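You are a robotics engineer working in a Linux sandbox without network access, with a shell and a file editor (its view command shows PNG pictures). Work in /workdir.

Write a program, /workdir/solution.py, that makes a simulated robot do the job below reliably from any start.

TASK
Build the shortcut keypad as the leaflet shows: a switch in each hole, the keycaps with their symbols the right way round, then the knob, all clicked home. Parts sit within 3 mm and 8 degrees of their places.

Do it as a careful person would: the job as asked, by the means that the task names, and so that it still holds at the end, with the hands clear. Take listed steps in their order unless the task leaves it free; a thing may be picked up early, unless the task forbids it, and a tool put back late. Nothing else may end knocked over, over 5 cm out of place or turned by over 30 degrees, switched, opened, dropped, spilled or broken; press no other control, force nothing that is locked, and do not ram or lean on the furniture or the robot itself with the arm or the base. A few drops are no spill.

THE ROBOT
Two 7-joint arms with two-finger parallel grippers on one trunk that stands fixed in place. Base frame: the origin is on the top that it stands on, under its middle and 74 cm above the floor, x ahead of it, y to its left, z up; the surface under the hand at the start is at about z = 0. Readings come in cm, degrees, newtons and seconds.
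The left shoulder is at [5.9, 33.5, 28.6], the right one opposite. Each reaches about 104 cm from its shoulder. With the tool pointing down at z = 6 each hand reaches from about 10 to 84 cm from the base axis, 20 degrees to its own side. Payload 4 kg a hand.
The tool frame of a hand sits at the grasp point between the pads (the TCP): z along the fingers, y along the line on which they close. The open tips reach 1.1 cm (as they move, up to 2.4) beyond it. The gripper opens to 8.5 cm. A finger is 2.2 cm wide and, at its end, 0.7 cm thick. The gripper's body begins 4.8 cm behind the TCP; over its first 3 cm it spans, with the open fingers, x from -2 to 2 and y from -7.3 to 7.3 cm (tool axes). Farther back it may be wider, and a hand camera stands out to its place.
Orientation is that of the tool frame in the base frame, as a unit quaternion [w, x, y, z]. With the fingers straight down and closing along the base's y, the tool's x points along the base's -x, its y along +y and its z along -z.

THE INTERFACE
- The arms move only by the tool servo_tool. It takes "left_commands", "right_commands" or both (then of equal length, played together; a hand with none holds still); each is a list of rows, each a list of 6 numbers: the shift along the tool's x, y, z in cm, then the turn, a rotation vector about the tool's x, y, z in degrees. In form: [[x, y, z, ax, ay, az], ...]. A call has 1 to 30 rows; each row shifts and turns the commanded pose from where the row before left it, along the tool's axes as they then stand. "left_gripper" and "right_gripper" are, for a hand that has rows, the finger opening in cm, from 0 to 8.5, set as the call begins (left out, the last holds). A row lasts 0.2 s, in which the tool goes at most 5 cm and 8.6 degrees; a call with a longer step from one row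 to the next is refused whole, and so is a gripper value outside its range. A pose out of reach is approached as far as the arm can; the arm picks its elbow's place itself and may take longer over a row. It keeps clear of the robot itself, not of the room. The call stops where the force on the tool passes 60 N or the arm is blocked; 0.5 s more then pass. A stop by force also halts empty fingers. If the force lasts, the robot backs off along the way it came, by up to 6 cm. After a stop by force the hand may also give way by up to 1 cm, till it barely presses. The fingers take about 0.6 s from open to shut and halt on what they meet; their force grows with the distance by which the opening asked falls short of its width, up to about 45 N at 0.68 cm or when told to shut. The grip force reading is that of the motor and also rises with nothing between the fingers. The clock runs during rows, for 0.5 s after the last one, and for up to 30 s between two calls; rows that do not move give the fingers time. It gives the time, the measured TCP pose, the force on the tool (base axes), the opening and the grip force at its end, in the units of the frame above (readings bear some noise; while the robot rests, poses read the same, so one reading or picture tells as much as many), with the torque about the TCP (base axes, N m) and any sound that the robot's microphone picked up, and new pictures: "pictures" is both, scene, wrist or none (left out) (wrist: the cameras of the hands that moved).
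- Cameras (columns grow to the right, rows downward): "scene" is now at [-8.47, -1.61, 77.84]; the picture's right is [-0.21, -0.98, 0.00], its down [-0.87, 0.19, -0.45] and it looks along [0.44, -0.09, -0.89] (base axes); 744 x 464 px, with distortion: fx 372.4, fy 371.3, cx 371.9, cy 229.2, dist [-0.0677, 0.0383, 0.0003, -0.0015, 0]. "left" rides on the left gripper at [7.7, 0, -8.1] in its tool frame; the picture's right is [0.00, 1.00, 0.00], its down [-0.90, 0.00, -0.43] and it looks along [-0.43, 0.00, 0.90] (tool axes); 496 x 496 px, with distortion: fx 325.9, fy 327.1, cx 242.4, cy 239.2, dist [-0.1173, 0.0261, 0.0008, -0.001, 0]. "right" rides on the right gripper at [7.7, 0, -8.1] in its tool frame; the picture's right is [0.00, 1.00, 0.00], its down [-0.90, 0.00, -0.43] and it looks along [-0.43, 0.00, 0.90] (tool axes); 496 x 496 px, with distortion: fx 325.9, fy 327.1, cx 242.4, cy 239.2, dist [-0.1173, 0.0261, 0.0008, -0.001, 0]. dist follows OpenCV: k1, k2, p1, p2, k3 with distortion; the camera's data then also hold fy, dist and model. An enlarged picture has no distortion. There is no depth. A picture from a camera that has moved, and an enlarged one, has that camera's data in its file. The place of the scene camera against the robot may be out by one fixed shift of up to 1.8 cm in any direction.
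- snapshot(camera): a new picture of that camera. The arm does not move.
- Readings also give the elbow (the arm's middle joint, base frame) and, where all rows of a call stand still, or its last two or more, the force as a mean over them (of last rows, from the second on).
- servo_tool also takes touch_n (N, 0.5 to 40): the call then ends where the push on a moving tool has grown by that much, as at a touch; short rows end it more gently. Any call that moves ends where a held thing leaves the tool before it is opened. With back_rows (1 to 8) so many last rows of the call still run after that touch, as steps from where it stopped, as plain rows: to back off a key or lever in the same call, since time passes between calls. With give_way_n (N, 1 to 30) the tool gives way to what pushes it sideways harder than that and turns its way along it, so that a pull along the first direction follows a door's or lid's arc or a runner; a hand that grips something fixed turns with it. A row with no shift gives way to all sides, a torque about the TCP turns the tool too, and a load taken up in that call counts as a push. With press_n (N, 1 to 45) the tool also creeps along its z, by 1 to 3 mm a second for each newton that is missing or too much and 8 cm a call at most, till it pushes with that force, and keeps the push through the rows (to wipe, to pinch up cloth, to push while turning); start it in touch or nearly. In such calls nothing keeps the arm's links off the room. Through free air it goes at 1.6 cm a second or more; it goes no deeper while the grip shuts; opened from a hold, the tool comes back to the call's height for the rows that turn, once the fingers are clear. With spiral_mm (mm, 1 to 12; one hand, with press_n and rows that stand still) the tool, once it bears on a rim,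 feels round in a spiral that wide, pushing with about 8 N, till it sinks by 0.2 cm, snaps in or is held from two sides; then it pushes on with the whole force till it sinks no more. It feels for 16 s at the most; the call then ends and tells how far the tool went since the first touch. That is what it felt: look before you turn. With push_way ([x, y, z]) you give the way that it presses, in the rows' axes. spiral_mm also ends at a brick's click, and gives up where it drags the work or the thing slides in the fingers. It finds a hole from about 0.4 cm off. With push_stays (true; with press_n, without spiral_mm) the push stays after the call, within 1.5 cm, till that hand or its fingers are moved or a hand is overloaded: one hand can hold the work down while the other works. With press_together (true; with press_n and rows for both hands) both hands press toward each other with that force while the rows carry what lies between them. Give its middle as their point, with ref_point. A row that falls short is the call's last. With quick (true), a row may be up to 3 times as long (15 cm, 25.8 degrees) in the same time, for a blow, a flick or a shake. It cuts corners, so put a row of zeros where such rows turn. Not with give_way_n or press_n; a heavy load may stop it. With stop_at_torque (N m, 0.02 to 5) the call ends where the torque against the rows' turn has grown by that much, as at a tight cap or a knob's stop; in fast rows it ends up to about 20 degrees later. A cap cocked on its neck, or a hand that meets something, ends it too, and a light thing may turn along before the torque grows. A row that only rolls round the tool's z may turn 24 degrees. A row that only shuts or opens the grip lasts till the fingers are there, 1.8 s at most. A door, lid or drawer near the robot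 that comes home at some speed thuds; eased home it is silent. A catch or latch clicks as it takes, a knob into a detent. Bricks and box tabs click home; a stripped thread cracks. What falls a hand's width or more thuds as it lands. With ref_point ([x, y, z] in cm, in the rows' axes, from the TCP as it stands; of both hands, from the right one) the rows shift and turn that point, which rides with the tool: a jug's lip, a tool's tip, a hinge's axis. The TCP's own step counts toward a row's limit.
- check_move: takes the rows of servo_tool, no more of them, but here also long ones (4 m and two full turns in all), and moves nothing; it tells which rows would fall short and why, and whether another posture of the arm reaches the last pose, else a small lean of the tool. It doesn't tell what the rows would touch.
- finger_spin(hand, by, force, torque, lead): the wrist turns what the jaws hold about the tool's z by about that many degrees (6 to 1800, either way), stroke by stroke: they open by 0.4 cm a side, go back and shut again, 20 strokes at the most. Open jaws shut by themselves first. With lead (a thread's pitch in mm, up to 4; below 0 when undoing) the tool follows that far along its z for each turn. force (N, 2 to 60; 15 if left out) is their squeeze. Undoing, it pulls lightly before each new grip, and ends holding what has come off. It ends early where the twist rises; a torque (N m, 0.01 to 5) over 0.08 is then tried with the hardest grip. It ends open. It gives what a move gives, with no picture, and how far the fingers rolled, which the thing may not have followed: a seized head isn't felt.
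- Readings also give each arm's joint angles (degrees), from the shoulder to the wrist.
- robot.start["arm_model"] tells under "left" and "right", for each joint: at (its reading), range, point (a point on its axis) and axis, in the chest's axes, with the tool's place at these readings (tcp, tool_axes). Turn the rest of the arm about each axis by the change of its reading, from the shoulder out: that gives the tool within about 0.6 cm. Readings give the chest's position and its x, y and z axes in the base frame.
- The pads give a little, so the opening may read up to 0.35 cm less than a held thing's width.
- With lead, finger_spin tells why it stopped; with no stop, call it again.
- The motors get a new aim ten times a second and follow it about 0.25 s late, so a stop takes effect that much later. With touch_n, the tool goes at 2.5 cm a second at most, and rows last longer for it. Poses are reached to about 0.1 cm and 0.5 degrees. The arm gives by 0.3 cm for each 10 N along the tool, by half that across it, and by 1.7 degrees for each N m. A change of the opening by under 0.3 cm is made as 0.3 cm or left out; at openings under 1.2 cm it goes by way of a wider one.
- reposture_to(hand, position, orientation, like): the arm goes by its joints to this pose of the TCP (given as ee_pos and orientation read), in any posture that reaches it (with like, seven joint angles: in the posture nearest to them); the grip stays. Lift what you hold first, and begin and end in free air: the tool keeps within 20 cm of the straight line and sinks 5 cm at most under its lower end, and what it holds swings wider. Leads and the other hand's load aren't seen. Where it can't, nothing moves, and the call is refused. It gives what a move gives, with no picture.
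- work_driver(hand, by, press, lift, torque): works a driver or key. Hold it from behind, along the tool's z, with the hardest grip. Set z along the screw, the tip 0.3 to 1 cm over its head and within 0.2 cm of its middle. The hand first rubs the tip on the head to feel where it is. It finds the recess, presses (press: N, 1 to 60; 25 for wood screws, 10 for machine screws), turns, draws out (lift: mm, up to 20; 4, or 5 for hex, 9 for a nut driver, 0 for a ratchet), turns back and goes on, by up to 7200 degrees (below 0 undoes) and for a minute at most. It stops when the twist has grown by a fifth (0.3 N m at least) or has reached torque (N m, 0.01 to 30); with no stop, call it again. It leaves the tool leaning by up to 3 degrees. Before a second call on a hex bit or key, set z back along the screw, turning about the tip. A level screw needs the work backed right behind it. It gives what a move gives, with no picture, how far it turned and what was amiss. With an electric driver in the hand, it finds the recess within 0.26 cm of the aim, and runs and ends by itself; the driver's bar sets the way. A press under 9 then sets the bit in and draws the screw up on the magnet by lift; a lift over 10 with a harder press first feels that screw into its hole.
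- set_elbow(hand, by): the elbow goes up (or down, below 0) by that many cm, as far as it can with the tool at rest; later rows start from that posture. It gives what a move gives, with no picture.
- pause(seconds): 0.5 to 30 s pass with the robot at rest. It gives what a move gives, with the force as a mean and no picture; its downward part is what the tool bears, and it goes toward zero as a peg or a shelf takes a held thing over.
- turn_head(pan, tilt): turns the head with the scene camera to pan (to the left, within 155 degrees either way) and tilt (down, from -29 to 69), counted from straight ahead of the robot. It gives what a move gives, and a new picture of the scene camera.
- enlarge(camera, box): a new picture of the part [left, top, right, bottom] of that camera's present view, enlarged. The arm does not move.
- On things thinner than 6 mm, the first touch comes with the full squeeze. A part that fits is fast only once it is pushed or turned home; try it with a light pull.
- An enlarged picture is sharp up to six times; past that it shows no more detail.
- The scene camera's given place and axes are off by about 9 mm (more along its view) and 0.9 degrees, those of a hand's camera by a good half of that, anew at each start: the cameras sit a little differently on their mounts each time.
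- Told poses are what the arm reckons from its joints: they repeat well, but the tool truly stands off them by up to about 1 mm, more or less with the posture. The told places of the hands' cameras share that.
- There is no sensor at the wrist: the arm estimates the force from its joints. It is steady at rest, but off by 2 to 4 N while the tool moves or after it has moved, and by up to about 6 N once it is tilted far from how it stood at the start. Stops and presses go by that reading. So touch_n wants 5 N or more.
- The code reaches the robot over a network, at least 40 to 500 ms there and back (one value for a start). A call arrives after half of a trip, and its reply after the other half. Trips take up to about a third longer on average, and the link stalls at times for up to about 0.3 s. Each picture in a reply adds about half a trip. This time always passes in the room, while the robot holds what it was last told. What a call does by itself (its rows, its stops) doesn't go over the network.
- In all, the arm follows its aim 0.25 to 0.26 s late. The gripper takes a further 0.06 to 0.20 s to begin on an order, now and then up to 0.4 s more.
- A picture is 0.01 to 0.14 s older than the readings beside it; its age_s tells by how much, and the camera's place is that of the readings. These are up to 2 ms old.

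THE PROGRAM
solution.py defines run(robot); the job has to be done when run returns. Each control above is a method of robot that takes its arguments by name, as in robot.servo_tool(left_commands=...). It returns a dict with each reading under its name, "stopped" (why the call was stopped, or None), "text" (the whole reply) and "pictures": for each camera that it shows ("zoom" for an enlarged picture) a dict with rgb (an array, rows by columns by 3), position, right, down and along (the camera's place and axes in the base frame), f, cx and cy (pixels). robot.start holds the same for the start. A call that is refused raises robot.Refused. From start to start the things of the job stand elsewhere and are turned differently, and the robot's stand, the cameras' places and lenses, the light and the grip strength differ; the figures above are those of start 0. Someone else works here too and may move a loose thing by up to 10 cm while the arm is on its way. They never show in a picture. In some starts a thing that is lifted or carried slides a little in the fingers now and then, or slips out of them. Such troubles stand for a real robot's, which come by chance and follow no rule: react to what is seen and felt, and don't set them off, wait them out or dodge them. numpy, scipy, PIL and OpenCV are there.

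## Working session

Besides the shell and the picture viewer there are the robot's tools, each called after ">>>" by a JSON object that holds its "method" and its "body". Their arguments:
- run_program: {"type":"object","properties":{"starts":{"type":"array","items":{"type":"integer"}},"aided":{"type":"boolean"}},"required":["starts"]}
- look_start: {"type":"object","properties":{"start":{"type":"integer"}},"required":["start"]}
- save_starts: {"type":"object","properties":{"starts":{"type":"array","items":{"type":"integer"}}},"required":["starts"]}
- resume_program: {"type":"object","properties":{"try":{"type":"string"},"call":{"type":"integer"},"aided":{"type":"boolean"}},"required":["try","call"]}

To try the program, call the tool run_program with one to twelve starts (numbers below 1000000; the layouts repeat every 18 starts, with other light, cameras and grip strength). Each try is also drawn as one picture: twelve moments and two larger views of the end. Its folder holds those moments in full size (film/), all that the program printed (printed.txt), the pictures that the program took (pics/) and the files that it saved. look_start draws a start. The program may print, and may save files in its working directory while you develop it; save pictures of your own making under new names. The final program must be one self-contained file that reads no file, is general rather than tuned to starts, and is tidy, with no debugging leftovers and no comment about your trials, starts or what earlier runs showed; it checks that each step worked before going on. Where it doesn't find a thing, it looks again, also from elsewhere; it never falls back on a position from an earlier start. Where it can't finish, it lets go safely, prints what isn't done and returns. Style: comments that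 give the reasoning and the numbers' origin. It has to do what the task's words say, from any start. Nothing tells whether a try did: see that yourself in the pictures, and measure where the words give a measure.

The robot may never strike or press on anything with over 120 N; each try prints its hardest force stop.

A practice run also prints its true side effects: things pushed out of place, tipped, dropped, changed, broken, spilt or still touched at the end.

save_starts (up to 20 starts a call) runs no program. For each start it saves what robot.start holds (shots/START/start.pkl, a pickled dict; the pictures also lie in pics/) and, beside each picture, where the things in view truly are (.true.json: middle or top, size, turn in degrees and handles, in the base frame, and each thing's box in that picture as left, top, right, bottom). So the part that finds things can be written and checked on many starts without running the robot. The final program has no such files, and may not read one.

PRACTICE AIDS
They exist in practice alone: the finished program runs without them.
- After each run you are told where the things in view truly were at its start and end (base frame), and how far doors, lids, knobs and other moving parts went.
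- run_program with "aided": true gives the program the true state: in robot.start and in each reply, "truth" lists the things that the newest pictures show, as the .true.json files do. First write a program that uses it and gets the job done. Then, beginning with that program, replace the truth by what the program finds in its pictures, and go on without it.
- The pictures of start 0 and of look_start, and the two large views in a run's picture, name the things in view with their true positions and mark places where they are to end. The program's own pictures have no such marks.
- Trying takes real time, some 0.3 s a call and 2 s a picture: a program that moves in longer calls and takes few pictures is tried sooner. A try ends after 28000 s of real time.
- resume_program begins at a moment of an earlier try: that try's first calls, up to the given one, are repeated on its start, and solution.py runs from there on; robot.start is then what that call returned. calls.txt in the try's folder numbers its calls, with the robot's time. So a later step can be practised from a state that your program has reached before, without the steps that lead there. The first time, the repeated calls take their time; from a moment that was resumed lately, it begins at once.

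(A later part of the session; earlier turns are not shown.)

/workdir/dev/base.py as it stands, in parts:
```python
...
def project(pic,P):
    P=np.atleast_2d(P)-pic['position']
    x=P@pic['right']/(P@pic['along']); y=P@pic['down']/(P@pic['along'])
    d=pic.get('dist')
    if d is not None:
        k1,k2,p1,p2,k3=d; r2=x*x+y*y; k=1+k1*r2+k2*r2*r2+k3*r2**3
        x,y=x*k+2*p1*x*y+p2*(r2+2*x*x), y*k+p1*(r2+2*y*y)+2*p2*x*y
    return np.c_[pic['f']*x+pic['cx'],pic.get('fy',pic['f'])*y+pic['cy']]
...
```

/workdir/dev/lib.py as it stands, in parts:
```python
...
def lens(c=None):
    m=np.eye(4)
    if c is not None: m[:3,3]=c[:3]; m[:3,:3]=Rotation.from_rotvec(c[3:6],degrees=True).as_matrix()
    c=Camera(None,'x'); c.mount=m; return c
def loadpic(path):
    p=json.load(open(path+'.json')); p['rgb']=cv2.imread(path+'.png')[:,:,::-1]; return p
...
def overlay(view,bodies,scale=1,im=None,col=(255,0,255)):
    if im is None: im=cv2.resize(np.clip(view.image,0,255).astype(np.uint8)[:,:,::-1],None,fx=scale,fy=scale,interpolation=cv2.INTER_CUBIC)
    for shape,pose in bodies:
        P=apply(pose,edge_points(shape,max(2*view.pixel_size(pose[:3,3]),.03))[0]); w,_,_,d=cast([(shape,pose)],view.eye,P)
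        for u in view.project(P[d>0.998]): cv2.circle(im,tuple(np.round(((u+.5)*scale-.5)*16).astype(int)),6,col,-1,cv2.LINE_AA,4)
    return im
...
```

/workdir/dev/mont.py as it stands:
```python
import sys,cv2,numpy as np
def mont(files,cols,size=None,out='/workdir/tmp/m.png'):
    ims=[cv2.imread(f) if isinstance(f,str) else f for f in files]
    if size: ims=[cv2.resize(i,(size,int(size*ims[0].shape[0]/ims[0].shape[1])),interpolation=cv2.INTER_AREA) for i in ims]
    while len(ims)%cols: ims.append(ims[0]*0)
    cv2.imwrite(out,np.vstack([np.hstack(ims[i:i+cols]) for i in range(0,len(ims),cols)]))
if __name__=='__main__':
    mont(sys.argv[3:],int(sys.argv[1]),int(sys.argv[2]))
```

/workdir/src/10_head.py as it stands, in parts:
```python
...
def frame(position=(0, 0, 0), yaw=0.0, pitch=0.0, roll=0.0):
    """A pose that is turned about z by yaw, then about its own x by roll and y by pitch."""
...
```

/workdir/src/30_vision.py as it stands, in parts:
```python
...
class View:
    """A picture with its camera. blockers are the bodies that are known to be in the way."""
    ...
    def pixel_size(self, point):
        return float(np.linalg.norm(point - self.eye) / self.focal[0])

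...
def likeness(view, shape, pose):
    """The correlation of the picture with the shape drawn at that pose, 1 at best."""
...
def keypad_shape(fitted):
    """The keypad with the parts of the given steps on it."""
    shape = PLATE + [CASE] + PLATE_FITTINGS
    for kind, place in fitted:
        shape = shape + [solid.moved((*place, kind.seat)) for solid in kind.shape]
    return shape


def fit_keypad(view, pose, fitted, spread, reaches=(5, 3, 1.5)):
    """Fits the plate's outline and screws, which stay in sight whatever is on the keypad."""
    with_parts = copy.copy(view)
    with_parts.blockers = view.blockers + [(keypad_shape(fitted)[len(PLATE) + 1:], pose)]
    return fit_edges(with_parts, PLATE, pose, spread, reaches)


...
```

```bash
cd /workdir; cat runs/021_start19/log.txt | cut -c1-200; ls runs/021_start19/pics; python dev/story.py runs/021* | cut -c1-700
```

```text
   18  find_keypad [0.46, 0.44, 0.42, 0.41] (47.89 -5.61 1.60 | -1.4 -0.0 -0.0)
   30  find_keypad [0.51, 0.49, 0.48, 0.46] (47.59 -5.71 1.60 | -2.6 -0.0 0.0)
   35  leaflet [ 54.8  19.7 359.6] [0.68, 0.68, 0.68, 0.44, 0.44, 0.42, 0.34, 0.34]
   39~   travel left (47.59 -5.71 18.60 | 136.7 180.0 0.0) 1 [-17.8, 12.4, -4.3, 79.0, 1.0, 88.8, 13.5]
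   45  find_keypad [0.97, 0.88, 0.47, 0.47] (42.93 -5.04 1.79 | -3.2 -0.1 -0.0)
   45~   travel left (45.00 43.00 38.00 | 180.0 180.0 0.0) 3 [31.6, 42.6, -22.2, 69.7, 16.0, 70.5, -10.7]
   51  find_keypad [0.48, 0.46, 0.3, 0.27] (47.61 -5.71 1.60 | -2.4 -0.0 0.0)
   51  unmoved? (47.59 -5.71 1.60 | -2.6 -0.0 0.0) None
   57  find_keypad [0.38, 0.38, 0.29, 0.28] (47.93 -5.71 1.60 | -2.1 -0.0 -0.0)
   64  find_keypad [0.49, 0.48, 0.47, 0.45] (47.60 -5.69 1.60 | -2.5 -0.0 0.0)
   72  find_keypad [0.47, 0.45, 0.37, 0.34] (47.76 -5.24 1.60 | -2.5 -0.0 -0.0)
   72  END cpu 24.894187622
000_left.json
000_left.png
000_right.json
000_right.png
000_scene.json
000_scene.png
007_scene.json
007_scene.png
008_scene.json
008_scene.png
014_left.json
014_left.png
020_scene.json
020_scene.png
021_scene.json
021_scene.png
022_scene.json
022_scene.png
023_scene.json
023_scene.png
## runs/021_start18   886  END cpu 71.415918754
[8 switch] aside home
## runs/021_start19    72  END cpu 24.894187622
## runs/021_start22   930  END cpu 67.371454395
[9 red] aside home
## runs/021_start23   913  END cpu 73.536647905
[10 green] aside home
[14 white] aside home
## runs/021_start25  1183  END cpu 109.787342553
[10 green] home !part has slipped out of right hand! stray(z2.98 s0.81) pinch1.88/-172 aside/97 pinch1.54/96 aside/95 home !part has slipped out of right hand! aside/-96 home
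[13 blue] survey home
## runs/021_start26  2729  END cpu 207.737413036
[0 switch] home !part has slipped out of left hand! stray(z0.08 s0.86) pinch1.68 home
[4 switch] home spiral0.07
[6 switch] home !part has slipped out of right hand! home
[9 red] aside home
[10 green] !green keycap does not lie as expected! pinch2.02 home
[14 white] aside home
[18 knob] home !part has slipped out of left hand! aside/179 aside/90 home
```

View /workdir/runs/021_start19/film.png

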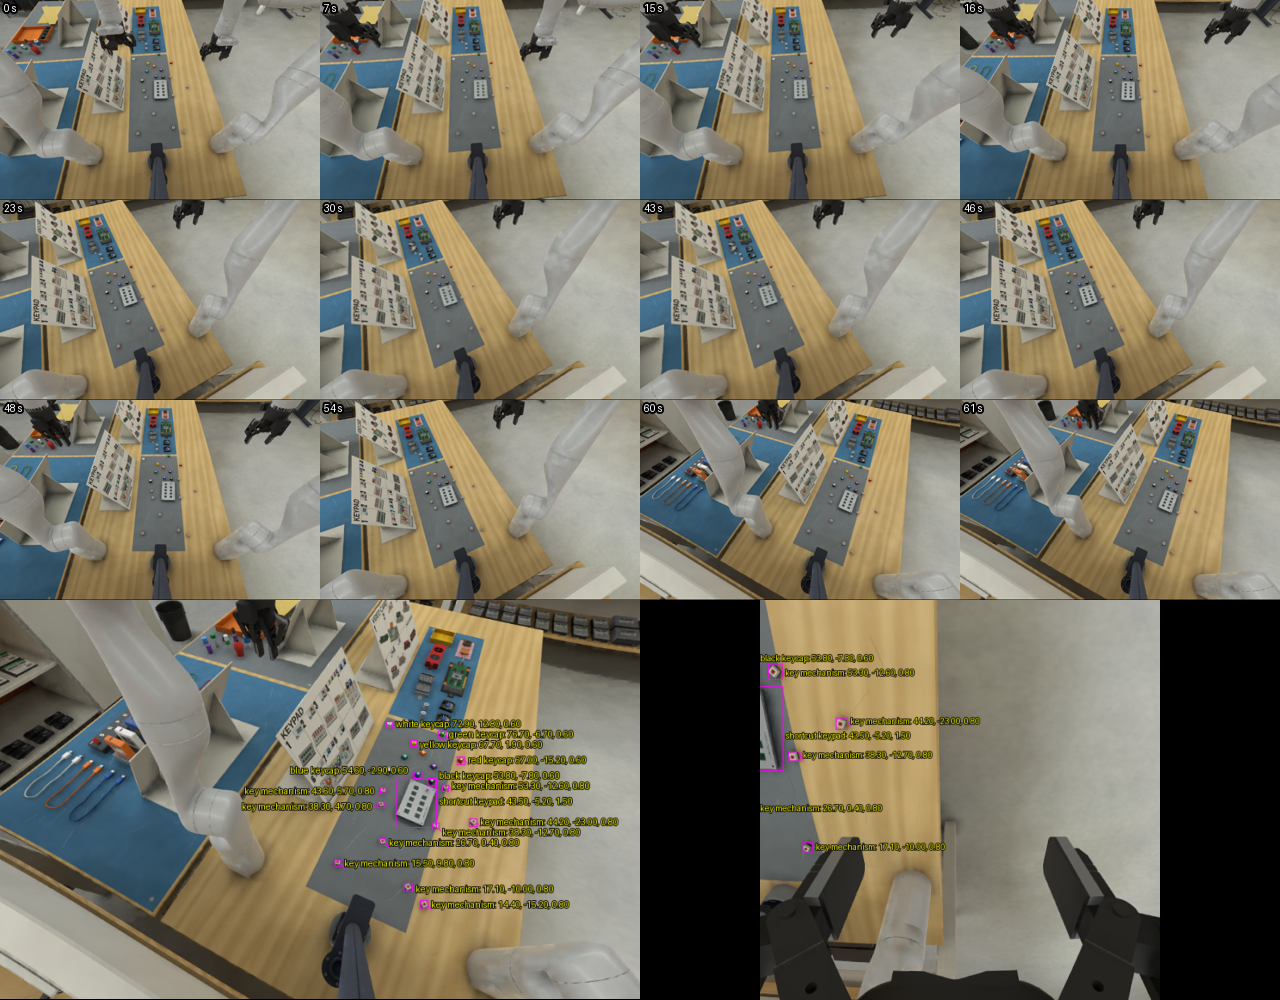

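```bash
cd /workdir && cat src/30_vision.py
```

```text
# ----------------------------------------------------------------------------------- vision

class Camera:
    """One of the robot's cameras, with what has been learnt about it."""

    def __init__(self, robot, name):
        self.robot, self.name = robot, name
        self.mount = np.eye(4)      # its true pose in its told frame
        self.zero = 0.0             # the told height at which the bench truly lies
        self.tint = np.ones(3)      # its colour cast
        self.white = 255.0          # the level at which it shows a white top

    def view(self):
        return View(self.robot.snapshot(camera=self.name)["pictures"][self.name], self)

    def close_up(self, guide, point, radius):
        """An enlarged view of the place where a plain one, the guide, shows that point."""
        share = np.clip(2 * radius / guide.pixel_size(point) / guide.size[1], 1 / 6, 1)
        size = (share * guide.size).astype(int)
        corner = np.clip(guide.project(point) - size / 2, 0, guide.size - size).astype(int)
        reply = self.robot.enlarge(camera=self.name, box=[*corner.tolist(), *(corner + size).tolist()])
        return View(reply["pictures"]["zoom"], self)


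class View:
    """A picture with its camera. blockers are the bodies that are known to be in the way."""

    def __init__(self, picture, camera, blockers=()):
        self.picture = picture
        self.tint, self.white = camera.tint.astype(np.float32), camera.white
        self.image = np.asarray(picture["rgb"], np.float32) / self.tint
        self.size = np.array(self.image.shape[1::-1])
        self.focal = np.array([picture["f"], picture.get("fy", picture["f"])], float)
        self.centre = np.array([picture["cx"], picture["cy"]], float)
        self.distortion = picture.get("dist")
        self.told = raised(frame(picture["position"]), -camera.zero)
        axes = np.column_stack([picture[axis] for axis in ("right", "down", "along")])
        self.told[:3, :3] = Rotation.from_matrix(axes).as_matrix()
        self.pose = self.told @ camera.mount
        self.eye = self.pose[:3, 3]
        self.blockers = list(blockers)
        self.blurred = {}

    def remounted(self, mount):
        other = copy.copy(self)
        other.pose = self.told @ mount
        other.eye = other.pose[:3, 3]
        return other

    def project(self, points, camera=None):
        local = apply(inverse(self.pose if camera is None else camera), points)
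        # The lens model holds only near the field of view, so what lies far outside is clipped.
        slope = np.clip(local[..., :2] / np.maximum(local[..., 2:], 1e-3), -1.5, 1.5)
        if self.distortion is not None:
            k1, k2, p1, p2, k3 = self.distortion
            x, y = slope[..., 0], slope[..., 1]
            r2 = x * x + y * y
            radial = 1 + r2 * (k1 + r2 * (k2 + r2 * k3))
            slope = np.stack([x * radial + 2 * p1 * x * y + p2 * (r2 + 2 * x * x),
                              y * radial + 2 * p2 * x * y + p1 * (r2 + 2 * y * y)], axis=-1)
        return slope * self.focal + self.centre

    def inside(self, pixels, border=0.0):
        return ((pixels >= border) & (pixels <= self.size - 1 - border)).all(axis=-1)

    def pixel_size(self, point):
        return float(np.linalg.norm(point - self.eye) / self.focal[0])

    def at_height(self, points, height):
        """Where the rays through the points are at that height."""
        rays = points - self.eye
        return self.eye + rays * (height - self.eye[2]) / rays[..., 2:]

    def at_pixels(self, pixels, blur=0.5, smooth=cv2.INTER_LINEAR):
        """Colours at a two-dimensional array of pixel places."""
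        blur = max(0.5, round(2 * blur) / 2)
        if blur not in self.blurred:
            self.blurred[blur] = cv2.GaussianBlur(self.image, (0, 0), blur)
        return cv2.remap(self.blurred[blur], pixels.astype(np.float32), None, smooth,
                         borderMode=cv2.BORDER_REPLICATE)

    def at_grid(self, grid):
        """Colours at a regular grid of points, and which of them are in the picture."""
        pixels = self.project(grid)
        step = np.linalg.norm(grid[0, 1] - grid[0, 0]) / self.pixel_size(grid.mean(axis=(0, 1)))
        return self.at_pixels(pixels, 0.35 * step), self.inside(pixels)


def plane_grid(pose, half_x, half_y, step):
    """Points on the x-y plane of a pose; columns run along x and rows along y."""
    x, y = np.meshgrid(*[np.arange(-round(half / step), round(half / step) + 1) * step
                         for half in (half_x, half_y)])
    return apply(pose, np.dstack([x, y, np.zeros_like(x)]))


def facing(eye, point):
    """A pose at the point whose x-y plane faces the eye."""
    pose = frame(point)
    pose[:3, 2] = unit(point - eye)
    pose[:3, 0] = unit(np.cross(pose[:3, 2], (0.01, 0.02, 1)))
    pose[:3, 1] = np.cross(pose[:3, 2], pose[:3, 0])
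    return pose


def render(bodies, eye, grid):
    """The bodies' colours along the rays through a grid, and which body each ray meets."""
    which, colour, normal, _ = cast(bodies, eye, grid.reshape(-1, 3))
    lit = colour * (0.58 + 0.42 * np.maximum(normal[:, 2:], 0))   # the light comes from above
    return lit.reshape(grid.shape).astype(np.float32), which.reshape(grid.shape[:2])


def likeness(view, shape, pose):
    """The correlation of the picture with the shape drawn at that pose, 1 at best."""
    corners = apply(pose, np.vstack([solid.corners for solid in shape]))
    middle = (corners.min(axis=0) + corners.max(axis=0)) / 2
    radius = np.linalg.norm(corners - middle, axis=1).max()
    grid = plane_grid(facing(view.eye, middle), radius, radius, radius / 45)
    drawn, which = render([(shape, pose), *view.blockers], view.eye, grid)
    seen, visible = view.at_grid(grid)
    use = cv2.erode(((which == 0) & visible).astype(np.uint8), np.ones((3, 3))) > 0
    if use.sum() < 200:
        return 0.0
    return float(np.corrcoef(cv2.GaussianBlur(drawn, (0, 0), 0.6)[use].ravel(),
                             seen[use].ravel())[0, 1])


def visible_edges(view, shape, pose):
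    """Points on the edges that the shape shows (in its frame), with their pixels and the
    directions along the edges in the picture."""
    pixel = view.pixel_size(pose[:3, 3])
    points, directions = edge_points(shape, 3 * pixel)
    world, along = apply(pose, points), directions @ pose[:3, :3].T
    sideways = unit(np.cross(world - view.eye, along)) * pixel
    # Rays to both sides tell whether the point shows as one clean step between two faces.
    probes = np.concatenate([world + k * sideways for k in (-2.4, -0.6, 0.6, 2.4)])
    which, colour, normal, depth = (
        values.reshape(4, len(points), *values.shape[1:])
        for values in cast([(shape, pose), *view.blockers], view.eye, probes))

    def alike(i, j):
        return ((which[i] == which[j]) & (np.abs(colour[i] - colour[j]).sum(axis=1) < 0.05)
                & (np.linalg.norm(normal[i] - normal[j], axis=1) < 0.6))

    behind = (depth - 1) * view.focal[0] * pixel
    own = ((np.abs(behind[1:3]) < 6 * pixel) & (which[1:3] == 0)).any(axis=0)
    use = own & alike(0, 1) & alike(2, 3) & ~alike(1, 2) & ((which <= 0) | (behind > 0.5)).all(axis=0)
    pixels = view.project(world[use])
    return points[use], pixels, unit(view.project(world[use] + 0.01 * along[use]) - pixels)


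def slide_onto_edges(view, shape, pose, half):
    """Shifts a shape sideways, by up to half cm, to where most of its edges meet edges of the
    picture. Steps in brightness count by their ratio, so that shade makes no difference."""
    _, pixels, tangent = visible_edges(view, shape, pose)
    if not len(pixels):
        return pose
    soft = cv2.GaussianBlur(np.log(view.image + 15), (0, 0), 1.5)
    slopes = [cv2.Sobel(soft, -1, *order) / 8 for order in ((1, 0), (0, 1))]
    places = plane_grid(pose, half, half, 2 * view.pixel_size(pose[:3, 3])).reshape(-1, 3)
    trial = (pixels + (view.project(places) - view.project(pose[:3, 3]))[:, None]).astype(np.float32)
    slope_x, slope_y = (cv2.remap(slope, trial, None, cv2.INTER_NEAREST) for slope in slopes)
    across = np.linalg.norm(slope_y * tangent[:, :1] - slope_x * tangent[:, 1:], axis=2)
    best = places[np.minimum(across, 0.05).sum(axis=1).argmax()]
    return shifted(pose, best - pose[:3, 3])


def match_edges(view, shape, pose, reach):
    """Pairs points on the shape's visible edges with the edges of the picture.

    Gives the points (in the shape's frame), the pixels where their edges were found within
    reach pixels, the directions across the edges, and weights that are 0 where none was found.
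    """
    points, pixels, tangent = visible_edges(view, shape, pose)
    inside = view.inside(pixels, reach + 3)
    points, pixels, tangent = points[inside], pixels[inside], tangent[inside]
    if not len(points):
        return points, pixels, pixels, np.zeros(0)
    across = tangent[:, ::-1] * (-1, 1)
    offsets = np.arange(-reach - 1, reach + 1.01, 0.25)
    line = pixels[:, None] + offsets[:, None] * across[:, None]
    profile = sum(view.at_pixels(line + k * tangent[:, None], 0.5, cv2.INTER_CUBIC)
                  for k in (-1, 0, 1)) / 3
    slope = np.linalg.norm(profile[:, 4:] - profile[:, :-4], axis=2)
    before, here, after = slope[:, :-2], slope[:, 1:-1], slope[:, 2:]
    offsets = offsets[3:-3]
    peaks = np.where((here >= before) & (here > after), here, 0)
    best = (np.arange(len(points)), (peaks / (1 + (offsets / reach) ** 2)).argmax(axis=1))
    bend = np.minimum(before[best] - 2 * here[best] + after[best], -1e-6)
    offset = offsets[best[1]] + 0.25 * np.clip((before[best] - after[best]) / (2 * bend), -1, 1)
    weight = np.clip((peaks[best] - 3) / 12, 0, 1)     # the grain makes slopes of about 3 levels
    return points, pixels + offset[:, None] * across, across, weight


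def fit_edges(view, shape, pose, spread, reaches=(4, 2.5, 1.5)):
    """Moves a shape till its edges lie on those of the picture.

    spread is the doubt about the given pose: x, y, z, yaw, pitch, roll in its own frame. Gives
    the new pose and the share of its edges that the picture confirms.
    """
    spread = np.maximum(spread, 1e-4)
    change, support = np.zeros(6), 0.0
    for reach in reaches:
        points, found, across, weight = match_edges(view, shape, pose @ nudge(change), reach)
        if weight.sum() < 8:
            return pose, 0.0

        def misses(trial):
            return ((view.project(apply(pose @ nudge(trial), points)) - found) * across).sum(axis=1)

        for _ in range(4):
            miss = misses(change)
            slopes = np.array([(misses(change + 1e-3 * axis) - miss) / 1e-3 for axis in np.eye(6)])
            trusted = slopes * weight / (1 + (4 * miss / reach) ** 2)
            change = change - np.linalg.solve(trusted @ slopes.T + np.diag(spread ** -2),
                                              trusted @ miss + change / spread ** 2)
        # Edges are found to a pixel, and the shapes are known to 0.02 cm.
        close = np.abs(misses(change)) < max(0.8, 0.025 / view.pixel_size(pose[:3, 3]))
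        support = float(np.mean((weight > 0.15) & close))
    return pose @ nudge(change), support


def local_peaks(values, window, least):
    """The (row, column) of the values that are the greatest in their window, greatest first."""
    tops = (values >= cv2.dilate(values, np.ones((window, window), np.uint8))) & (values > least)
    kept = []
    for peak in np.argwhere(tops)[np.argsort(-values[tops])]:
        if all(np.abs(peak - other).max() > window // 2 for other in kept):
            kept.append(peak)
    return [tuple(peak) for peak in kept]


# -------------------------------------------------------------------------- finding things

def keypad_shape(fitted):
    """The keypad with the parts of the given steps on it."""
    shape = PLATE + [CASE] + PLATE_FITTINGS
    for kind, place in fitted:
        shape = shape + [solid.moved((*place, kind.seat)) for solid in kind.shape]
    return shape


def fit_keypad(view, pose, fitted, spread, reaches=(5, 3, 1.5)):
    """Fits the plate's outline and screws, which stay in sight whatever is on the keypad."""
    with_parts = copy.copy(view)
    with_parts.blockers = view.blockers + [(keypad_shape(fitted)[len(PLATE) + 1:], pose)]
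    return fit_edges(with_parts, PLATE, pose, spread, reaches)


def measure_keypad(view, pose, fitted):
    """The keypad's exact pose, if the view shows it within 0.5 cm of the given one, or None."""
    closely, whole = (0.3, 0.3, 0.1, 2, 0, 0), keypad_shape(fitted)
    # Little of the plate's ends may be in sight, so the holes and keys settle the place along it.
    rough = slide_onto_edges(view, whole, frame((*pose[:2, 3], PLATE_HEIGHT), yaw_of(pose)), 0.5)
    fits = []
    # An end of the plate shows two edges close together, and a fit can lock onto the wrong one.
    for along in (-0.15, 0, 0.15):
        pose, overall = fit_edges(view, whole, rough @ frame((along, 0, 0)), closely)
        fits.append((*fit_keypad(view, pose, fitted, closely, (2.5, 1.5)), overall))
    pose, support, overall = max(fits, key=lambda fit: fit[1] + fit[2])
    note("  keypad fit", pose, round(support, 2), round(overall, 2))  #dbg
    return pose if support > 0.75 and overall > 0.55 else None


def find_keypad(view, around, half, fitted, spread=(1, 1, 0, 5, 0, 0), yaw=None):
    """The keypad's pose within half cm of a point at the plate's height, or None.

    If a yaw is given, the keypad has turned less than a quarter turn from it.
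    """
    step = 0.2
    grid = plane_grid(frame(around), half + 9, half + 9, step)
    top, visible = view.at_grid(grid)
    visible &= render(view.blockers, view.eye, grid)[1] < 0
    visible = cv2.erode(visible.astype(np.uint8), np.ones((5, 5)))
    top = np.log(top + 20)
    slope_x, slope_y = (cv2.Sobel(top, -1, *order) / 8 for order in ((1, 0), (0, 1)))
    best, best_yaw = np.zeros((2, *visible.shape), np.float32)
    for angle in np.arange(-90, 90, 3) + (yaw or 0):
        # Looks for a rectangle of edges with the blank rim of the plate inside it.
        score, turn = 0, frame(yaw=angle)[:2, :2]
        for axis in (0, 1):
            edge = np.linalg.norm(slope_x * turn[0, axis] + slope_y * turn[1, axis], axis=2)
            edge = np.minimum(edge / 0.08, 1).astype(np.float32) * visible
            stencil = np.zeros((91, 91), np.float32)
            run = np.arange(0.3 - PLATE_HALF[1 - axis], PLATE_HALF[1 - axis] - 0.2, step)
            for side, (inset, vote) in itertools.product((-1, 1), ((0, 1), (0.7, -0.7))):
                line = (np.outer(run, turn[:, 1 - axis])
                        + side * (PLATE_HALF[axis] - inset) * turn[:, axis])
                column, row = np.round(line / step + 45).astype(int).T
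                np.add.at(stencil, (row, column), vote / len(run) / 4)
            score = score + cv2.filter2D(edge, -1, stencil, borderType=cv2.BORDER_CONSTANT)
        best_yaw[score > best] = angle
        best = np.maximum(best, score)
< truncated lines 293-311 >
...oubt):
    """Sets the camera's mount and tint by views of the bare keypad: (view, pose fitted in it).

    doubt is that about the keypad's x, y and yaw. Gives the keypad's better pose, and the
    share of its edges that the views then confirm.
    """
    # The plate's outline looks the same after half a turn.
    sightings = [(view, pose @ frame(yaw=0 if pose[:2, 0] @ keypad[:2, 0] > 0 else 180))
                 for view, pose in sightings]
    # The mounts are told to be off by about a centimetre and a degree at most.
    change, spread = np.zeros(9), np.r_[np.ones(6), doubt]

    def placed(trial):
        return keypad @ frame((trial[6], trial[7], 0), trial[8])

    def misses(trial, view, points, found, across):
        pixels = view.project(apply(placed(trial), points), view.told @ nudge(trial))
        return ((pixels - found) * across).sum(axis=1)

    def all_misses(trial):
        return np.concatenate([trial / spread] + [
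            misses(trial, *match) * weight * 10 / len(weight) ** 0.5 for *match, weight in matches])

    for reach in (1.5, 6, 3, 2.5):
        matches = [(view, *match_edges(view, PLATE, pose, reach)) for view, pose in sightings]
        matches = [match for match in matches if len(match[-1])]
        change = least_squares(all_misses, change, loss="soft_l1").x
        camera.mount = nudge(change)
        # From here on the edges are sought where all the views together put them.
        sightings = [(view.remounted(camera.mount), placed(change)) for view, _ in sightings]
    support = np.mean([np.mean((np.abs(misses(change, *match)) < 2) & (weight > 0.15))
                       for *match, weight in matches])
    whites = np.array([white_of(*sighting) for sighting in sightings])
    camera.tint = np.median(whites / whites.mean(axis=1, keepdims=True), axis=0)
    camera.white = whites.mean(axis=1).max()
    note("calibrate", camera.name, len(sightings), change.round(3), "rms px", round(float(np.sqrt((all_misses(change)[9:] ** 2).sum() / len(sightings)) / 10), 2), camera.tint.round(2), round(camera.zero, 3), round(support, 2), whites.mean(axis=1).round())  #dbg
    return placed(change), support


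def sheet_pose(x, y, yaw):
    return frame((x, y, 0.2), yaw, roll=90 - SHEET_LEAN)


def find_leaflet(view, keypad):
    """The pose of the leaflet's stand, or None. It is sought facing the keypad, within 55 cm."""
    sheet = leaflet_print()
    bright = view.image.min(axis=2)

    def matcher(cell, blur):
        rows, columns = np.mgrid[3:sheet.shape[0] - 2:cell, 3:sheet.shape[1] - 2:cell]
        points = np.c_[(columns.ravel() + 0.5) / 4 - SHEET_WIDTH / 2,
                       SHEET_HEIGHT - (rows.ravel() + 0.5) / 4, np.zeros(rows.size)]
        wanted = cv2.GaussianBlur(sheet, (0, 0), 4 * blur)[rows, columns].ravel()
        wanted = unit(wanted - wanted.mean())
        soft = cv2.GaussianBlur(bright, (0, 0), blur / view.pixel_size(keypad[:3, 3]))

        def correlation(pose, shifts):
            pixels = view.project(apply(pose, points) + shifts[:, None]).astype(np.float32)
            seen = cv2.remap(soft, pixels, None, cv2.INTER_LINEAR)
            return unit(seen - seen.mean(axis=1, keepdims=True)) @ wanted
        return points, correlation

    rough, tries = matcher(8, 0.8)[1], []
    in_front = plane_grid(frame((0, 30, 0)), 35, 25, 1.5).reshape(-1, 3)
    for yaw in range(0, 360, 5):
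        shifts = apply(frame((*keypad[:2, 3], 0), yaw), in_front)
        scores = rough(sheet_pose(0, 0, yaw), shifts)
        tries.append((scores.max(), (*shifts[scores.argmax(), :2], yaw)))
    fine, results = matcher(3, 0.3)[1], []
    for _, start in sorted(tries, reverse=True)[:8]:
        simplex = np.vstack([start, start + np.diag([1.0, 1.0, 3.0])])
        results.append(minimize(lambda place: -fine(sheet_pose(*place), np.zeros((1, 3)))[0], start,
                                method="Nelder-Mead",
                                options=dict(initial_simplex=simplex, xatol=0.05, fatol=1e-3)))
    best = min(results, key=lambda result: result.fun)
    note("leaflet", best.x.round(1), [round(-float(r.fun), 2) for r in results])  #dbg
    return frame((*best.x[:2], 0), best.x[2]) if -best.fun > 0.58 else None


# Scores from which a thing counts as a part where one is expected, from which it does so
# anywhere, and from which no other reading is tried. Marks and shadows score under 0.5.
PLAUSIBLE, LIKELY, SURE = 0.58, 0.68, 0.77
# The doubt about a reading's pose: upright on the bench, tipped over, or lying anyhow.
UPRIGHT, TIPPED = (0.2, 0.2, 0.03, 6, 0, 0), (0.1, 0.1, 0.1, 3, 3, 3)
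ANYHOW = (0.5, 0.5, 0.5, 12, 12, 12)


@dataclass(eq=False)
class Part:
    """A loose part as last seen. Its kind is None for a thing that is only in the way."""
    kind: Kind
    pose: np.ndarray
    score: float

    @property
    def middle(self):
        return apply(self.pose, (0, 0, self.kind.height / 2 if self.kind else 0.8))


def lowest(shape, pose):
    return min(apply(pose, solid.corners)[:, 2].min() for solid in shape)


def centred(kind, pose):
    """The pose of a part whose middle is at the given one."""
    return pose @ frame((0, 0, -kind.height / 2))


def on_the_bench(kind, tilts):
    """The poses of a part's middle as it rests at these tilts, at every turn."""
    for tilt in tilts:
        height = -lowest(kind.shape, centred(kind, frame(pitch=tilt)))
        for yaw in range(0, 360 // kind.symmetry if tilt in (0, 180) else 360, 15):
            yield frame((0, 0, height), yaw, tilt)


def every_way(kind, height):
    """Poses of a part's middle that are about 20 degrees apart in all directions."""
    for tilt in range(0, 181, 20):
        for yaw in np.linspace(0, 360, int(1 + 17 * np.sin(np.radians(tilt))), endpoint=False):
            for spin in range(0, 360 // kind.symmetry, 18):
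                yield frame((0, 0, height), yaw, tilt) @ frame(yaw=spin)


def recognise(view, point, ground, kind, postures):
    """Readings of the blot at a point as that kind of part, best first; none for other colours.

    The part is drawn in each posture and slid over the picture. The score is the share of the
    blot's difference from the bare ground, a function of a grid, that the drawing accounts for.
    """
    step = float(np.clip(view.pixel_size(point), 0.07, 0.1))
    plane = facing(view.eye, point)
    patch, inner = plane_grid(plane, 2.3, 2.3, step), plane_grid(plane, 1.5, 1.5, step)
    seen = view.at_grid(patch)[0]
    hues = unit(seen[np.linalg.norm(patch - point, axis=2) < 1.5])
    if np.mean(hues @ unit(kind.shape[0].colour) > 0.985) < 0.06:
        return []
    odd = ((seen - ground(patch)) ** 2).sum(axis=2)
    gain = odd - (seen ** 2).sum(axis=2)
    round_blot = (np.linalg.norm(inner - point, axis=2) < 1.5).astype(np.float32)
    blot = cv2.matchTemplate(odd, round_blot, cv2.TM_CCORR).max()
    margin, parts = (len(patch) - len(inner)) // 2, []
    for posture in postures:
        pose = centred(kind, shifted(posture, point - posture[:3, 3]))
        drawn, which = render([(kind.shape, pose)], view.eye, inner)
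        mask = (which == 0).astype(np.float32)
        drawn = cv2.GaussianBlur(drawn, (0, 0), 0.7) * (
            mask / (cv2.GaussianBlur(mask, (0, 0), 0.7) + 1e-6))[..., None]
        # The light differs from place to place, but not so much that white passes as black.
        overlap, power = cv2.matchTemplate(seen, drawn, cv2.TM_CCORR), (drawn ** 2).sum()
        light = np.clip(overlap / power, 0.35 * view.white, 1.8 * view.white)
        score = (cv2.matchTemplate(gain, mask, cv2.TM_CCORR) + light * (2 * overlap - light * power)) / blot
        row, column = np.unravel_index(score.argmax(), score.shape)
        middle = apply(plane, ((column - margin) * step, (row - margin) * step, 0))
        middle = view.at_height(middle, posture[2, 3])
        parts.append(Part(kind, shifted(pose, middle - point), float(score[row, column])))
    return sorted((part for part in parts if part.score > 0.28), key=lambda part: -part.score)


def refine(view, part, spread):
    """The part with its edges fitted, and scored by how well the picture then agrees."""
    shape, pixel = part.kind.shape, view.pixel_size(part.middle)
    reaches = np.maximum(np.array([0.16, 0.1, 0.05]) / pixel, 1.5)
    pose, support = fit_edges(view, shape, part.pose, spread, reaches)
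    # The outline says nothing about the symbol's way round.
    turns = [pose @ frame(yaw=yaw) for yaw in range(0, 360 // part.kind.symmetry, 90)]
    scores = [likeness(view, shape, turned) for turned in turns]
    result = Part(part.kind, turns[np.argmax(scores)], (part.score + support + max(scores)) / 3)
    result.dbg = (round(part.score, 2), round(support, 2), np.round(scores, 2).tolist())  #dbg
    return result


def in_sight(view, point):
    """Whether a part with its middle there would be in the picture, and mostly uncovered."""
    outline = apply(facing(view.eye, point), np.c_[disc(1.3, 8), np.zeros(8)])
    which, _, _, depth = cast(view.blockers, view.eye, np.vstack([point, outline]))
    hidden = (which >= 0) & (depth < 1 + 1.0 / np.linalg.norm(point - view.eye))
    return not hidden[0] and hidden.sum() <= 3 and view.inside(view.project(outline)).all()


def bare_ground(top):
    """A view from above, in cells of 0.1 cm, with the small things wiped out."""
    # A median over 5 cm keeps a mat's edges, but not a narrow strip between two mats. Such a
    # strip is restored by medians along lines, 6.4 cm long.
    levels = np.clip(top, 0, 255).astype(np.uint8)
    bare = cv2.medianBlur(levels, 51).astype(np.float32)
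    least = 0.4 * np.linalg.norm(top - bare, axis=2)
    padded = np.pad(levels, ((32, 32), (32, 32), (0, 0)), mode="edge")
    for step in disc(8, 16)[:8]:
        starts = np.round(32 + np.outer(range(-4, 5), step)).astype(int)
        line = np.stack([padded[y:y + top.shape[0], x:x + top.shape[1]] for x, y in starts], axis=-1)
        along = np.sort(line, kind="stable")[..., 4]
        miss = np.linalg.norm(top - along, axis=2)
        bare[miss < least] = along[miss < least]
        least = np.minimum(least, miss)
    return bare


def find_blots(view, around, half, known=()):
    """Where the view differs from the bare ground and from the known bodies on it.

    Gives such points within half cm of a point and at its height, the plainest first, and a
    function that gives the colours that were to be expected at a grid.
    """
    step = 0.1
    grid = plane_grid(frame(around), half + 3, half + 3, step)
    top, visible = view.at_grid(grid)
    drawn, which = render(known, view.eye, grid)
    drawn[which < 0] = (np.median(top[which < 0], axis=0) + 1) / 128
    drawn[which >= 0] *= view.white / 128
    drawn = cv2.GaussianBlur(drawn, (0, 0), 0.6)
    # Dividing by the drawing leaves only the light, the ground's pattern and what is unknown.
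    bare = bare_ground(top / drawn) * drawn
    odd = np.linalg.norm(top - bare, axis=2) / (bare.mean(axis=2) + 20)
    heat = cv2.GaussianBlur(np.minimum(odd, 0.7) * visible, (0, 0), 0.55 / step)

    def ground(points):
        cells = (view.at_height(points, around[2]) - grid[0, 0])[..., :2] / step
        return cv2.remap(bare, cells.astype(np.float32), None, cv2.INTER_LINEAR,
                         borderMode=cv2.BORDER_REPLICATE)

    find_blots.dbg = top, bare, heat  #dbg
    points = [grid[peak] for peak in local_peaks(heat, 19, 0.17)]
    return [point for point in points if np.abs(point - around).max() < half], ground


def find_parts(view, around, half, tipped=None, clutter=(), expected=False):
    """The small things that lie on the bench within half cm of a point, and are in sight.

    Parts are taken to stand upright, but for those of the kind that may have tipped over. On
    its back or side a part is easily confused, so known clutter is never read as one. It can
    also show nothing but a blank face, which is enough if it is expected at that point.
    """
    def refined(readings, spread):
        # A triangle fits its symbol at three turns; only the outline tells them apart.
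        for reading in readings[:4]:
            part = refine(view, reading, spread)
            yield part
            if part.score > 0.85:
                return

    blots, ground = find_blots(view, np.r_[around[:2], 0.8], half)
    parts = []
    for point in (point for point in blots if in_sight(view, point)):
        upright = [recognise(view, point, ground, kind, on_the_bench(kind, [0])) for kind in KINDS]
        upright = sorted(filter(None, upright), key=lambda readings: -readings[0].score)
        options = [part for readings in upright[:2] for part in refined(readings, UPRIGHT)]
        if (tipped and all(part.score < SURE or part.kind is tipped for part in options)
                and all(np.linalg.norm(point - thing.middle) > 1.2 for thing in clutter)):
            postures = on_the_bench(tipped, tipped.rests)
            options += refined(recognise(view, point, ground, tipped, postures), TIPPED)
        part = max(options, key=lambda part: part.score, default=None)
        if options: note("   blot", point[:2].round(1), [(o.kind.name[:6], round(tilt_of(o.pose)), round(o.score, 2), o.dbg) for o in sorted(options, key=lambda o: -o.score)[:2]], level=3)  #dbg
        awaited = expected and part and part.kind is tipped and np.linalg.norm(point - around) < 2.5
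        if part is None or part.score < (PLAUSIBLE if awaited else LIKELY):
            part = Part(None, frame((*point[:2], 0)), 0.0)
        parts.append(part)
    return parts


def find_stray(view, kind, keypad, fitted):
    """A part of that kind that lies on or against the keypad in any posture, or None."""
    hand, built = view.blockers, [(keypad_shape(fitted), keypad)]
    view = copy.copy(view)
    view.blockers = hand + built
    blots, ground = find_blots(view, keypad[:3, 3], 11, built)
    near = oblong(*PLATE_HALF).max(axis=0) + 3.5
    options = []
    for point in blots:
        if (np.abs(apply(inverse(keypad), point)[:2]) > near).any() or cast(hand, view.eye, point[None])[0] >= 0:
            continue
        # The part's middle is about 0.8 cm over what is seen round it.
        beside = point + np.c_[disc(0.9, 12), np.zeros(12)]
        which, _, _, depth = cast(built, view.eye, beside)
        floor = np.where(which < 0, 0, view.eye[2] + (point[2] - view.eye[2]) * depth)
        point = view.at_height(point, np.median(floor) + 0.8)
        readings = recognise(view, point, ground, kind, every_way(kind, point[2]))
        found = [refine(view, reading, ANYHOW) for reading in readings[:12]]
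        options += found
        note("   stray?", point.round(1), [(o.middle.round(1).tolist(), round(tilt_of(o.pose)), round(o.score, 2), o.dbg) for o in sorted(found, key=lambda o: -o.score)[:1]], level=2)  #dbg
    best = max(options, key=lambda part: part.score, default=None)
    return best if best and best.score > PLAUSIBLE else None
```

```bash
cd /workdir && sed -n 290,314p src/30_vision.py; cat dev/lib.py; ls shots | tr '\n' ' '; cat dev/kset.py | head -40; python dev/mont.py 2 620 runs/021_start19/pics/007_scene.png runs/021_start19/pics/021_scene.png
```

```text
            score = score + cv2.filter2D(edge, -1, stencil, borderType=cv2.BORDER_CONSTANT)
        best_yaw[score > best] = angle
        best = np.maximum(best, score)
    shape, found = keypad_shape(fitted), []
    for peak in local_peaks(best, 7, 0.15)[:6]:
        for flip in (0, 180) if yaw is None else (0,):
            pose = frame(grid[peak], best_yaw[peak] + flip)
            pose = fit_keypad(view, pose, fitted, spread, (7, 4, 2.5, 1.5))[0]
            found.append((likeness(view, shape, pose), pose))
    score, pose = max(found, key=lambda entry: entry[0], default=(0, None))
    note("find_keypad", sorted([round(s, 2) for s, _ in found])[::-1][:4], pose)  #dbg
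    return pose if score > 0.5 else None


def white_of(view, keypad):
    """The colour in which the picture would show white, from the grey rim of the plate."""
    rim = [[(x, y, 0) for x in np.arange(-5.5, 5.6, 0.5) for y in (-3.9, 3.3, 3.9)]]
    grey = np.median(view.at_pixels(view.project(apply(keypad, rim)))[0], axis=0)
    return grey * view.tint / PLATE_GREY


def calibrate(camera, sightings, keypad, doubt):
    """Sets the camera's mount and tint by views of the bare keypad: (view, pose fitted in it).

    doubt is that about the keypad's x, y and yaw. Gives the keypad's better pose, and the
import glob,pickle,json,time,sys,os
LEVEL=1
def note(*a,level=1):
    if level<=LEVEL: print(*[(x[:3,3].round(2),angles_of(x).round(1)) if getattr(x,'shape',None)==(4,4) else x for x in a])
for f in sorted(glob.glob('/workdir/src/[1-8]*.py')): exec(compile(open(f).read(),f,'exec'))
sys.path.insert(0,'/workdir/dev')
from mont import mont
def lens(c=None):
    m=np.eye(4)
    if c is not None: m[:3,3]=c[:3]; m[:3,:3]=Rotation.from_rotvec(c[3:6],degrees=True).as_matrix()
    c=Camera(None,'x'); c.mount=m; return c
def loadpic(path):
    p=json.load(open(path+'.json')); p['rgb']=cv2.imread(path+'.png')[:,:,::-1]; return p
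def tool_of(r,h):
    q=r[h+'_orientation']; T=frame(r[h+'_ee_pos']); T[:3,:3]=Rotation.from_quat([*q[1:],q[0]]).as_matrix(); return T
def overlay(view,bodies,scale=1,im=None,col=(255,0,255)):
    if im is None: im=cv2.resize(np.clip(view.image,0,255).astype(np.uint8)[:,:,::-1],None,fx=scale,fy=scale,interpolation=cv2.INTER_CUBIC)
    for shape,pose in bodies:
        P=apply(pose,edge_points(shape,max(2*view.pixel_size(pose[:3,3]),.03))[0]); w,_,_,d=cast([(shape,pose)],view.eye,P)
        for u in view.project(P[d>0.998]): cv2.circle(im,tuple(np.round(((u+.5)*scale-.5)*16).astype(int)),6,col,-1,cv2.LINE_AA,4)
    return im
def truth(st):
    T={}
    for c in ['scene','left','right']:
        for t in json.load(open(f'/workdir/shots/{st%18}/pics/000_{c}.true.json'))['things']: T[(t['name'],tuple(t['centre']))]=t
    return list(T.values())
import re
def cams(run):
    C={}
    for l in open(run+'/log.txt'):
        m=re.search(r'calibrate (\w+) \d+ \[(.*?)\] rms px \S+ \[(.*?)\] (\S+)',l)
        if m:
            c=Camera(None,m[1]); c.mount=nudge(np.array(m[2].split(),float)); c.tint=np.array(m[3].split(),float); c.zero=float(m[4]); C[m[1]]=c
        m=re.search(r'  keypad \((.*?)\|(.*?)\)',l)
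        if m and 'K' not in C or m and 'scene' not in C: C['K']=frame(np.array(m[1].split(),float),float(m[2].split()[0]))
    return C
0 1 10 11 12 13 14 15 16 17 2 3 4 5 6 7 8 9 exec(open('dev/lib.py').read())
def piclist(run): return [f[:-5] for f in sorted(glob.glob(run+'/pics/*.json'),key=lambda f:int(os.path.basename(f).split('_')[0])) if 'true' not in f and '/000' not in f]
def kset(run):
    """the keypad views taken while lining up"""
    C=cams(run); st=int(run.split('start')[1]); s=pickle.load(open(f'shots/{st%18}/start.pkl','rb')); pics=piclist(run)
    z=[i for i,f in enumerate(pics) if 'zoom' in f and json.load(open(f+'.json'))['position'][2]<50]
    L=open(run+'/log.txt').read().splitlines(); out=[]; k=0
    for j,l in enumerate(L):
        if '=== step' in l: n=int(l.split()[3])
        if m:=re.search(r' held \[(.*?)\] \[(.*?)\] moved \[(.*?)\] (\S+) (\S+)',l):
            i=z[k]; k+=1; f=re.search(r'keypad fit \((.*?)\|(.*?)\) (\S+)',' '.join(L[j+1:j+3]))
            if not f: continue
            h=pics[i+1].split('_')[-1]; v=View(loadpic(pics[i+1]),C[h])
            tool=v.told@inverse(View(s['pictures'][h],lens()).told)@tool_of(s,h); v.blockers=[(finger_shape(float(m[5])),tool)]
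            a=np.array(m[2].split(),float); held=frame(np.array(m[1].split(),float))@frame(pitch=180)@frame((0,0,0),*a)
            v.blockers.append((STEPS[n][0].shape,tool@held))
            t=re.search(r' touch \[(.*?)\]',' '.join(L[j+1:j+14]))
            out.append(dict(view=v,K=frame(np.array(f[1].split(),float),float(f[2].split()[0])),sup=float(f[3]),n=n,tool=tool,held=held,path=pics[i+1],touch=np.array(t[1].split(),float) if t else None,hand=h,run=run))
    return out
```

```bash
cd /workdir && grep -h -A0 "find_keypad" runs/02[01]*/log.txt runs/018*/log.txt | awk '$2=="find_keypad"' | head -0; for d in runs/018* runs/02[01]*; do echo -n "$d "; grep -E "find_keypad|leaflet" $d/log.txt | head -4 | sed -E 's/ *[0-9]+ +(find_keypad|leaflet) //; s/\(.*//' | tr '\n' ' '; echo; done
cat > tmp/t1.py <<'E'
exec(open('dev/lib.py').read())
ims=[]
for n in ('007','021'):
    v=View(loadpic(f'runs/021_start19/pics/{n}_scene'),lens())
    print(v.pixel_size(np.array([47,-5,1.6])))
    for pose in (frame((47.7,-5.7,1.6),-2.5),):
        im=overlay(v,[],6); c=(v.project(pose[:3,3])*6).astype(int); a=im[c[1]-200:c[1]+200,c[0]-200:c[0]+200].copy()
        p=fit_keypad(v,pose,[],(1,1,0,5,0,0),(7,4,2.5,1.5))[0]
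        im=overlay(v,[(keypad_shape([]),p)],6); ims+= [a,im[c[1]-200:c[1]+200,c[0]-200:c[0]+200]]
        print(likeness(v,keypad_shape([]),p), likeness(v,keypad_shape([]),p@frame(yaw=180)))
        for sp in [(1,1,2,5,0,0),(1,1,5,5,0,0),(1,1,5,5,3,3)]:
            p=fit_keypad(v,pose,[],sp,(7,4,2.5,1.5))[0]; print(sp,p[:3,3].round(2),likeness(v,keypad_shape([]),p), likeness(v,keypad_shape([]),p@frame(yaw=180)))
cv2.imwrite('tmp/m.png',np.vstack([np.hstack(ims[:2]),np.hstack(ims[2:])]))
E
python tmp/t1.py
```

```text
runs/018_start10 [0.95, 0.93, 0.9, 0.89]  [54.3 16.5  5.7] [0.78, 0.78, 0.37, 0.35, 0.35, 0.32, 0.33, 0.35] [0.97, 0.89, 0.44, 0.42]  [0.95, 0.95, 0.94, 0.94]  
runs/018_start11 [0.95, 0.95, 0.93, 0.85]  [ 49.9  11.3 270.3] [0.74, 0.74, 0.74, 0.74, 0.74, 0.32, 0.32, 0.31] [0.97, 0.86, 0.3, 0.28]  [0.94, 0.94, 0.93, 0.85]  
runs/018_start12 [0.95, 0.95, 0.88, 0.88]  [44.8 19.6  6.2] [0.78, 0.78, 0.36, 0.37, 0.39, 0.32, 0.32, 0.3] [0.95, 0.86, 0.29, 0.27]  [0.95, 0.95, 0.95, 0.94]  
runs/018_start7 [0.92, 0.92, 0.87, 0.86]  [ 43.2  16.2 348. ] [0.78, 0.78, 0.78, 0.78, 0.33, 0.29, 0.33, 0.33] [0.95, 0.86, 0.6, 0.58]  [0.92, 0.92, 0.92, 0.87]  
runs/018_start8 [0.84, 0.84, 0.79, 0.78]  [ 48.    0.9 265. ] [0.71, 0.71, 0.71, 0.52, 0.32, 0.71, 0.32, 0.3] [0.97, 0.87, 0.59, 0.52]  [0.84, 0.84, 0.79, 0.79]  
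runs/018_start9 [0.96, 0.95, 0.85, 0.85]  [ 52.1  -6.8 271. ] [0.76, 0.76, 0.76, 0.76, 0.76, 0.3, 0.3, 0.35] [0.96, 0.87, 0.51, 0.51]  [0.95, 0.95, 0.95, 0.85]  
runs/020_start13 [0.43, 0.42, 0.09, 0.02]  [0.51, 0.49, 0.49, 0.49]  [50.1 21.6 -4.3] [0.67, 0.67, 0.38, 0.38, 0.32, 0.31, 0.31, 0.29] [0.95, 0.87, 0.51, 0.49]  
runs/020_start14 [0.89, 0.88, 0.83, 0.83]  [42.3 17.   1.1] [0.75, 0.75, 0.75, 0.33, 0.33, 0.42, 0.38, 0.38] [0.96, 0.87, 0.59, 0.55]  [0.88, 0.88, 0.87, 0.83]  
runs/020_start15 [0.76, 0.74, 0.73, 0.72]  [ 53.   23.1 355.5] [0.74, 0.74, 0.74, 0.33, 0.33, 0.38, 0.28, 0.35] [0.93, 0.85, 0.56, 0.54]  [0.77, 0.75, 0.74, 0.73]  
runs/020_start16 [0.67, 0.59, 0.11, 0.06]  [47.7 20.3  9.9] [0.71, 0.71, 0.71, 0.34, 0.34, 0.29, 0.34, 0.32] [0.97, 0.89, 0.61, 0.56]  [0.73, 0.68, 0.67, 0.63]  
runs/020_start17 [0.91, 0.86, 0.53, 0.52]  [56.9 17.   2. ] [0.78, 0.78, 0.78, 0.43, 0.33, 0.33, 0.36, 0.33] [0.94, 0.85, 0.29, 0.28]  [0.91, 0.91, 0.91, 0.86]  
runs/020_start29 [0.96, 0.96, 0.87, 0.87]  [ 47.2  10.2 269. ] [0.76, 0.76, 0.76, 0.76, 0.52, 0.32, 0.32, 0.3] [0.98, 0.88, 0.54, 0.45]  [0.96, 0.96, 0.88, 0.88]  
runs/021_start18 [0.82, 0.79, 0.79, 0.74]  [ 51.   13.4 257.5] [0.76, 0.76, 0.76, 0.76, 0.51, 0.39, 0.51, 0.29] [0.94, 0.84, 0.58, 0.52]  [0.78, 0.78, 0.78, 0.73]  
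runs/021_start19 [0.46, 0.44, 0.42, 0.41]  [0.51, 0.49, 0.48, 0.46]  [ 54.8  19.7 359.6] [0.68, 0.68, 0.68, 0.44, 0.44, 0.42, 0.34, 0.34] [0.97, 0.88, 0.47, 0.47]  
runs/021_start22 [0.94, 0.94, 0.85, 0.85]  [46.1 16.1  3.2] [0.78, 0.78, 0.43, 0.34, 0.34, 0.36, 0.32, 0.32] [0.98, 0.88, 0.58, 0.56]  [0.94, 0.94, 0.94, 0.92]  
runs/021_start23 [0.85, 0.82, 0.78, 0.76]  [ 49.8  21.  358.2] [0.76, 0.76, 0.37, 0.38, 0.38, 0.4, 0.38, 0.32] [0.95, 0.86, 0.3, 0.3]  [0.88, 0.86, 0.86, 0.85]  
runs/021_start25 [0.85, 0.85, 0.84, 0.79]  [ 44.1  16.  347. ] [0.76, 0.76, 0.76, 0.35, 0.35, 0.76, 0.35, 0.29] [0.96, 0.86, 0.3, 0.28]  [0.87, 0.85, 0.85, 0.81]  
runs/021_start26 [0.95, 0.95, 0.95, 0.86]  [ 45.3  -1.  267.5] [0.76, 0.76, 0.76, 0.76, 0.33, 0.52, 0.52, 0.33] [0.97, 0.87, 0.62, 0.56]  [0.95, 0.95, 0.95, 0.95]  
0.2907146154290539
0.4004379736170557 0.3942446441680892
(1, 1, 2, 5, 0, 0) [45.81 -5.27  4.27] 0.7205138346311535 0.6803908131378723
(1, 1, 5, 5, 0, 0) [45.53 -5.25  4.62] 0.7641732412150476 0.7188866974719187
(1, 1, 5, 5, 3, 3) [45.67 -5.25  4.71] 0.5128204629384487 0.49471588584873827
0.29071624736818286
0.36816611599646626 0.36617654623446816
(1, 1, 2, 5, 0, 0) [45.7  -5.29  4.41] 0.736686256609584 0.6992876925903753
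(1, 1, 5, 5, 0, 0) [45.36 -5.26  4.84] 0.7878771335820383 0.7447776718508154
(1, 1, 5, 5, 3, 3) [45.5  -5.25  4.97] 0.5084950358688847 0.49434192245016384
```

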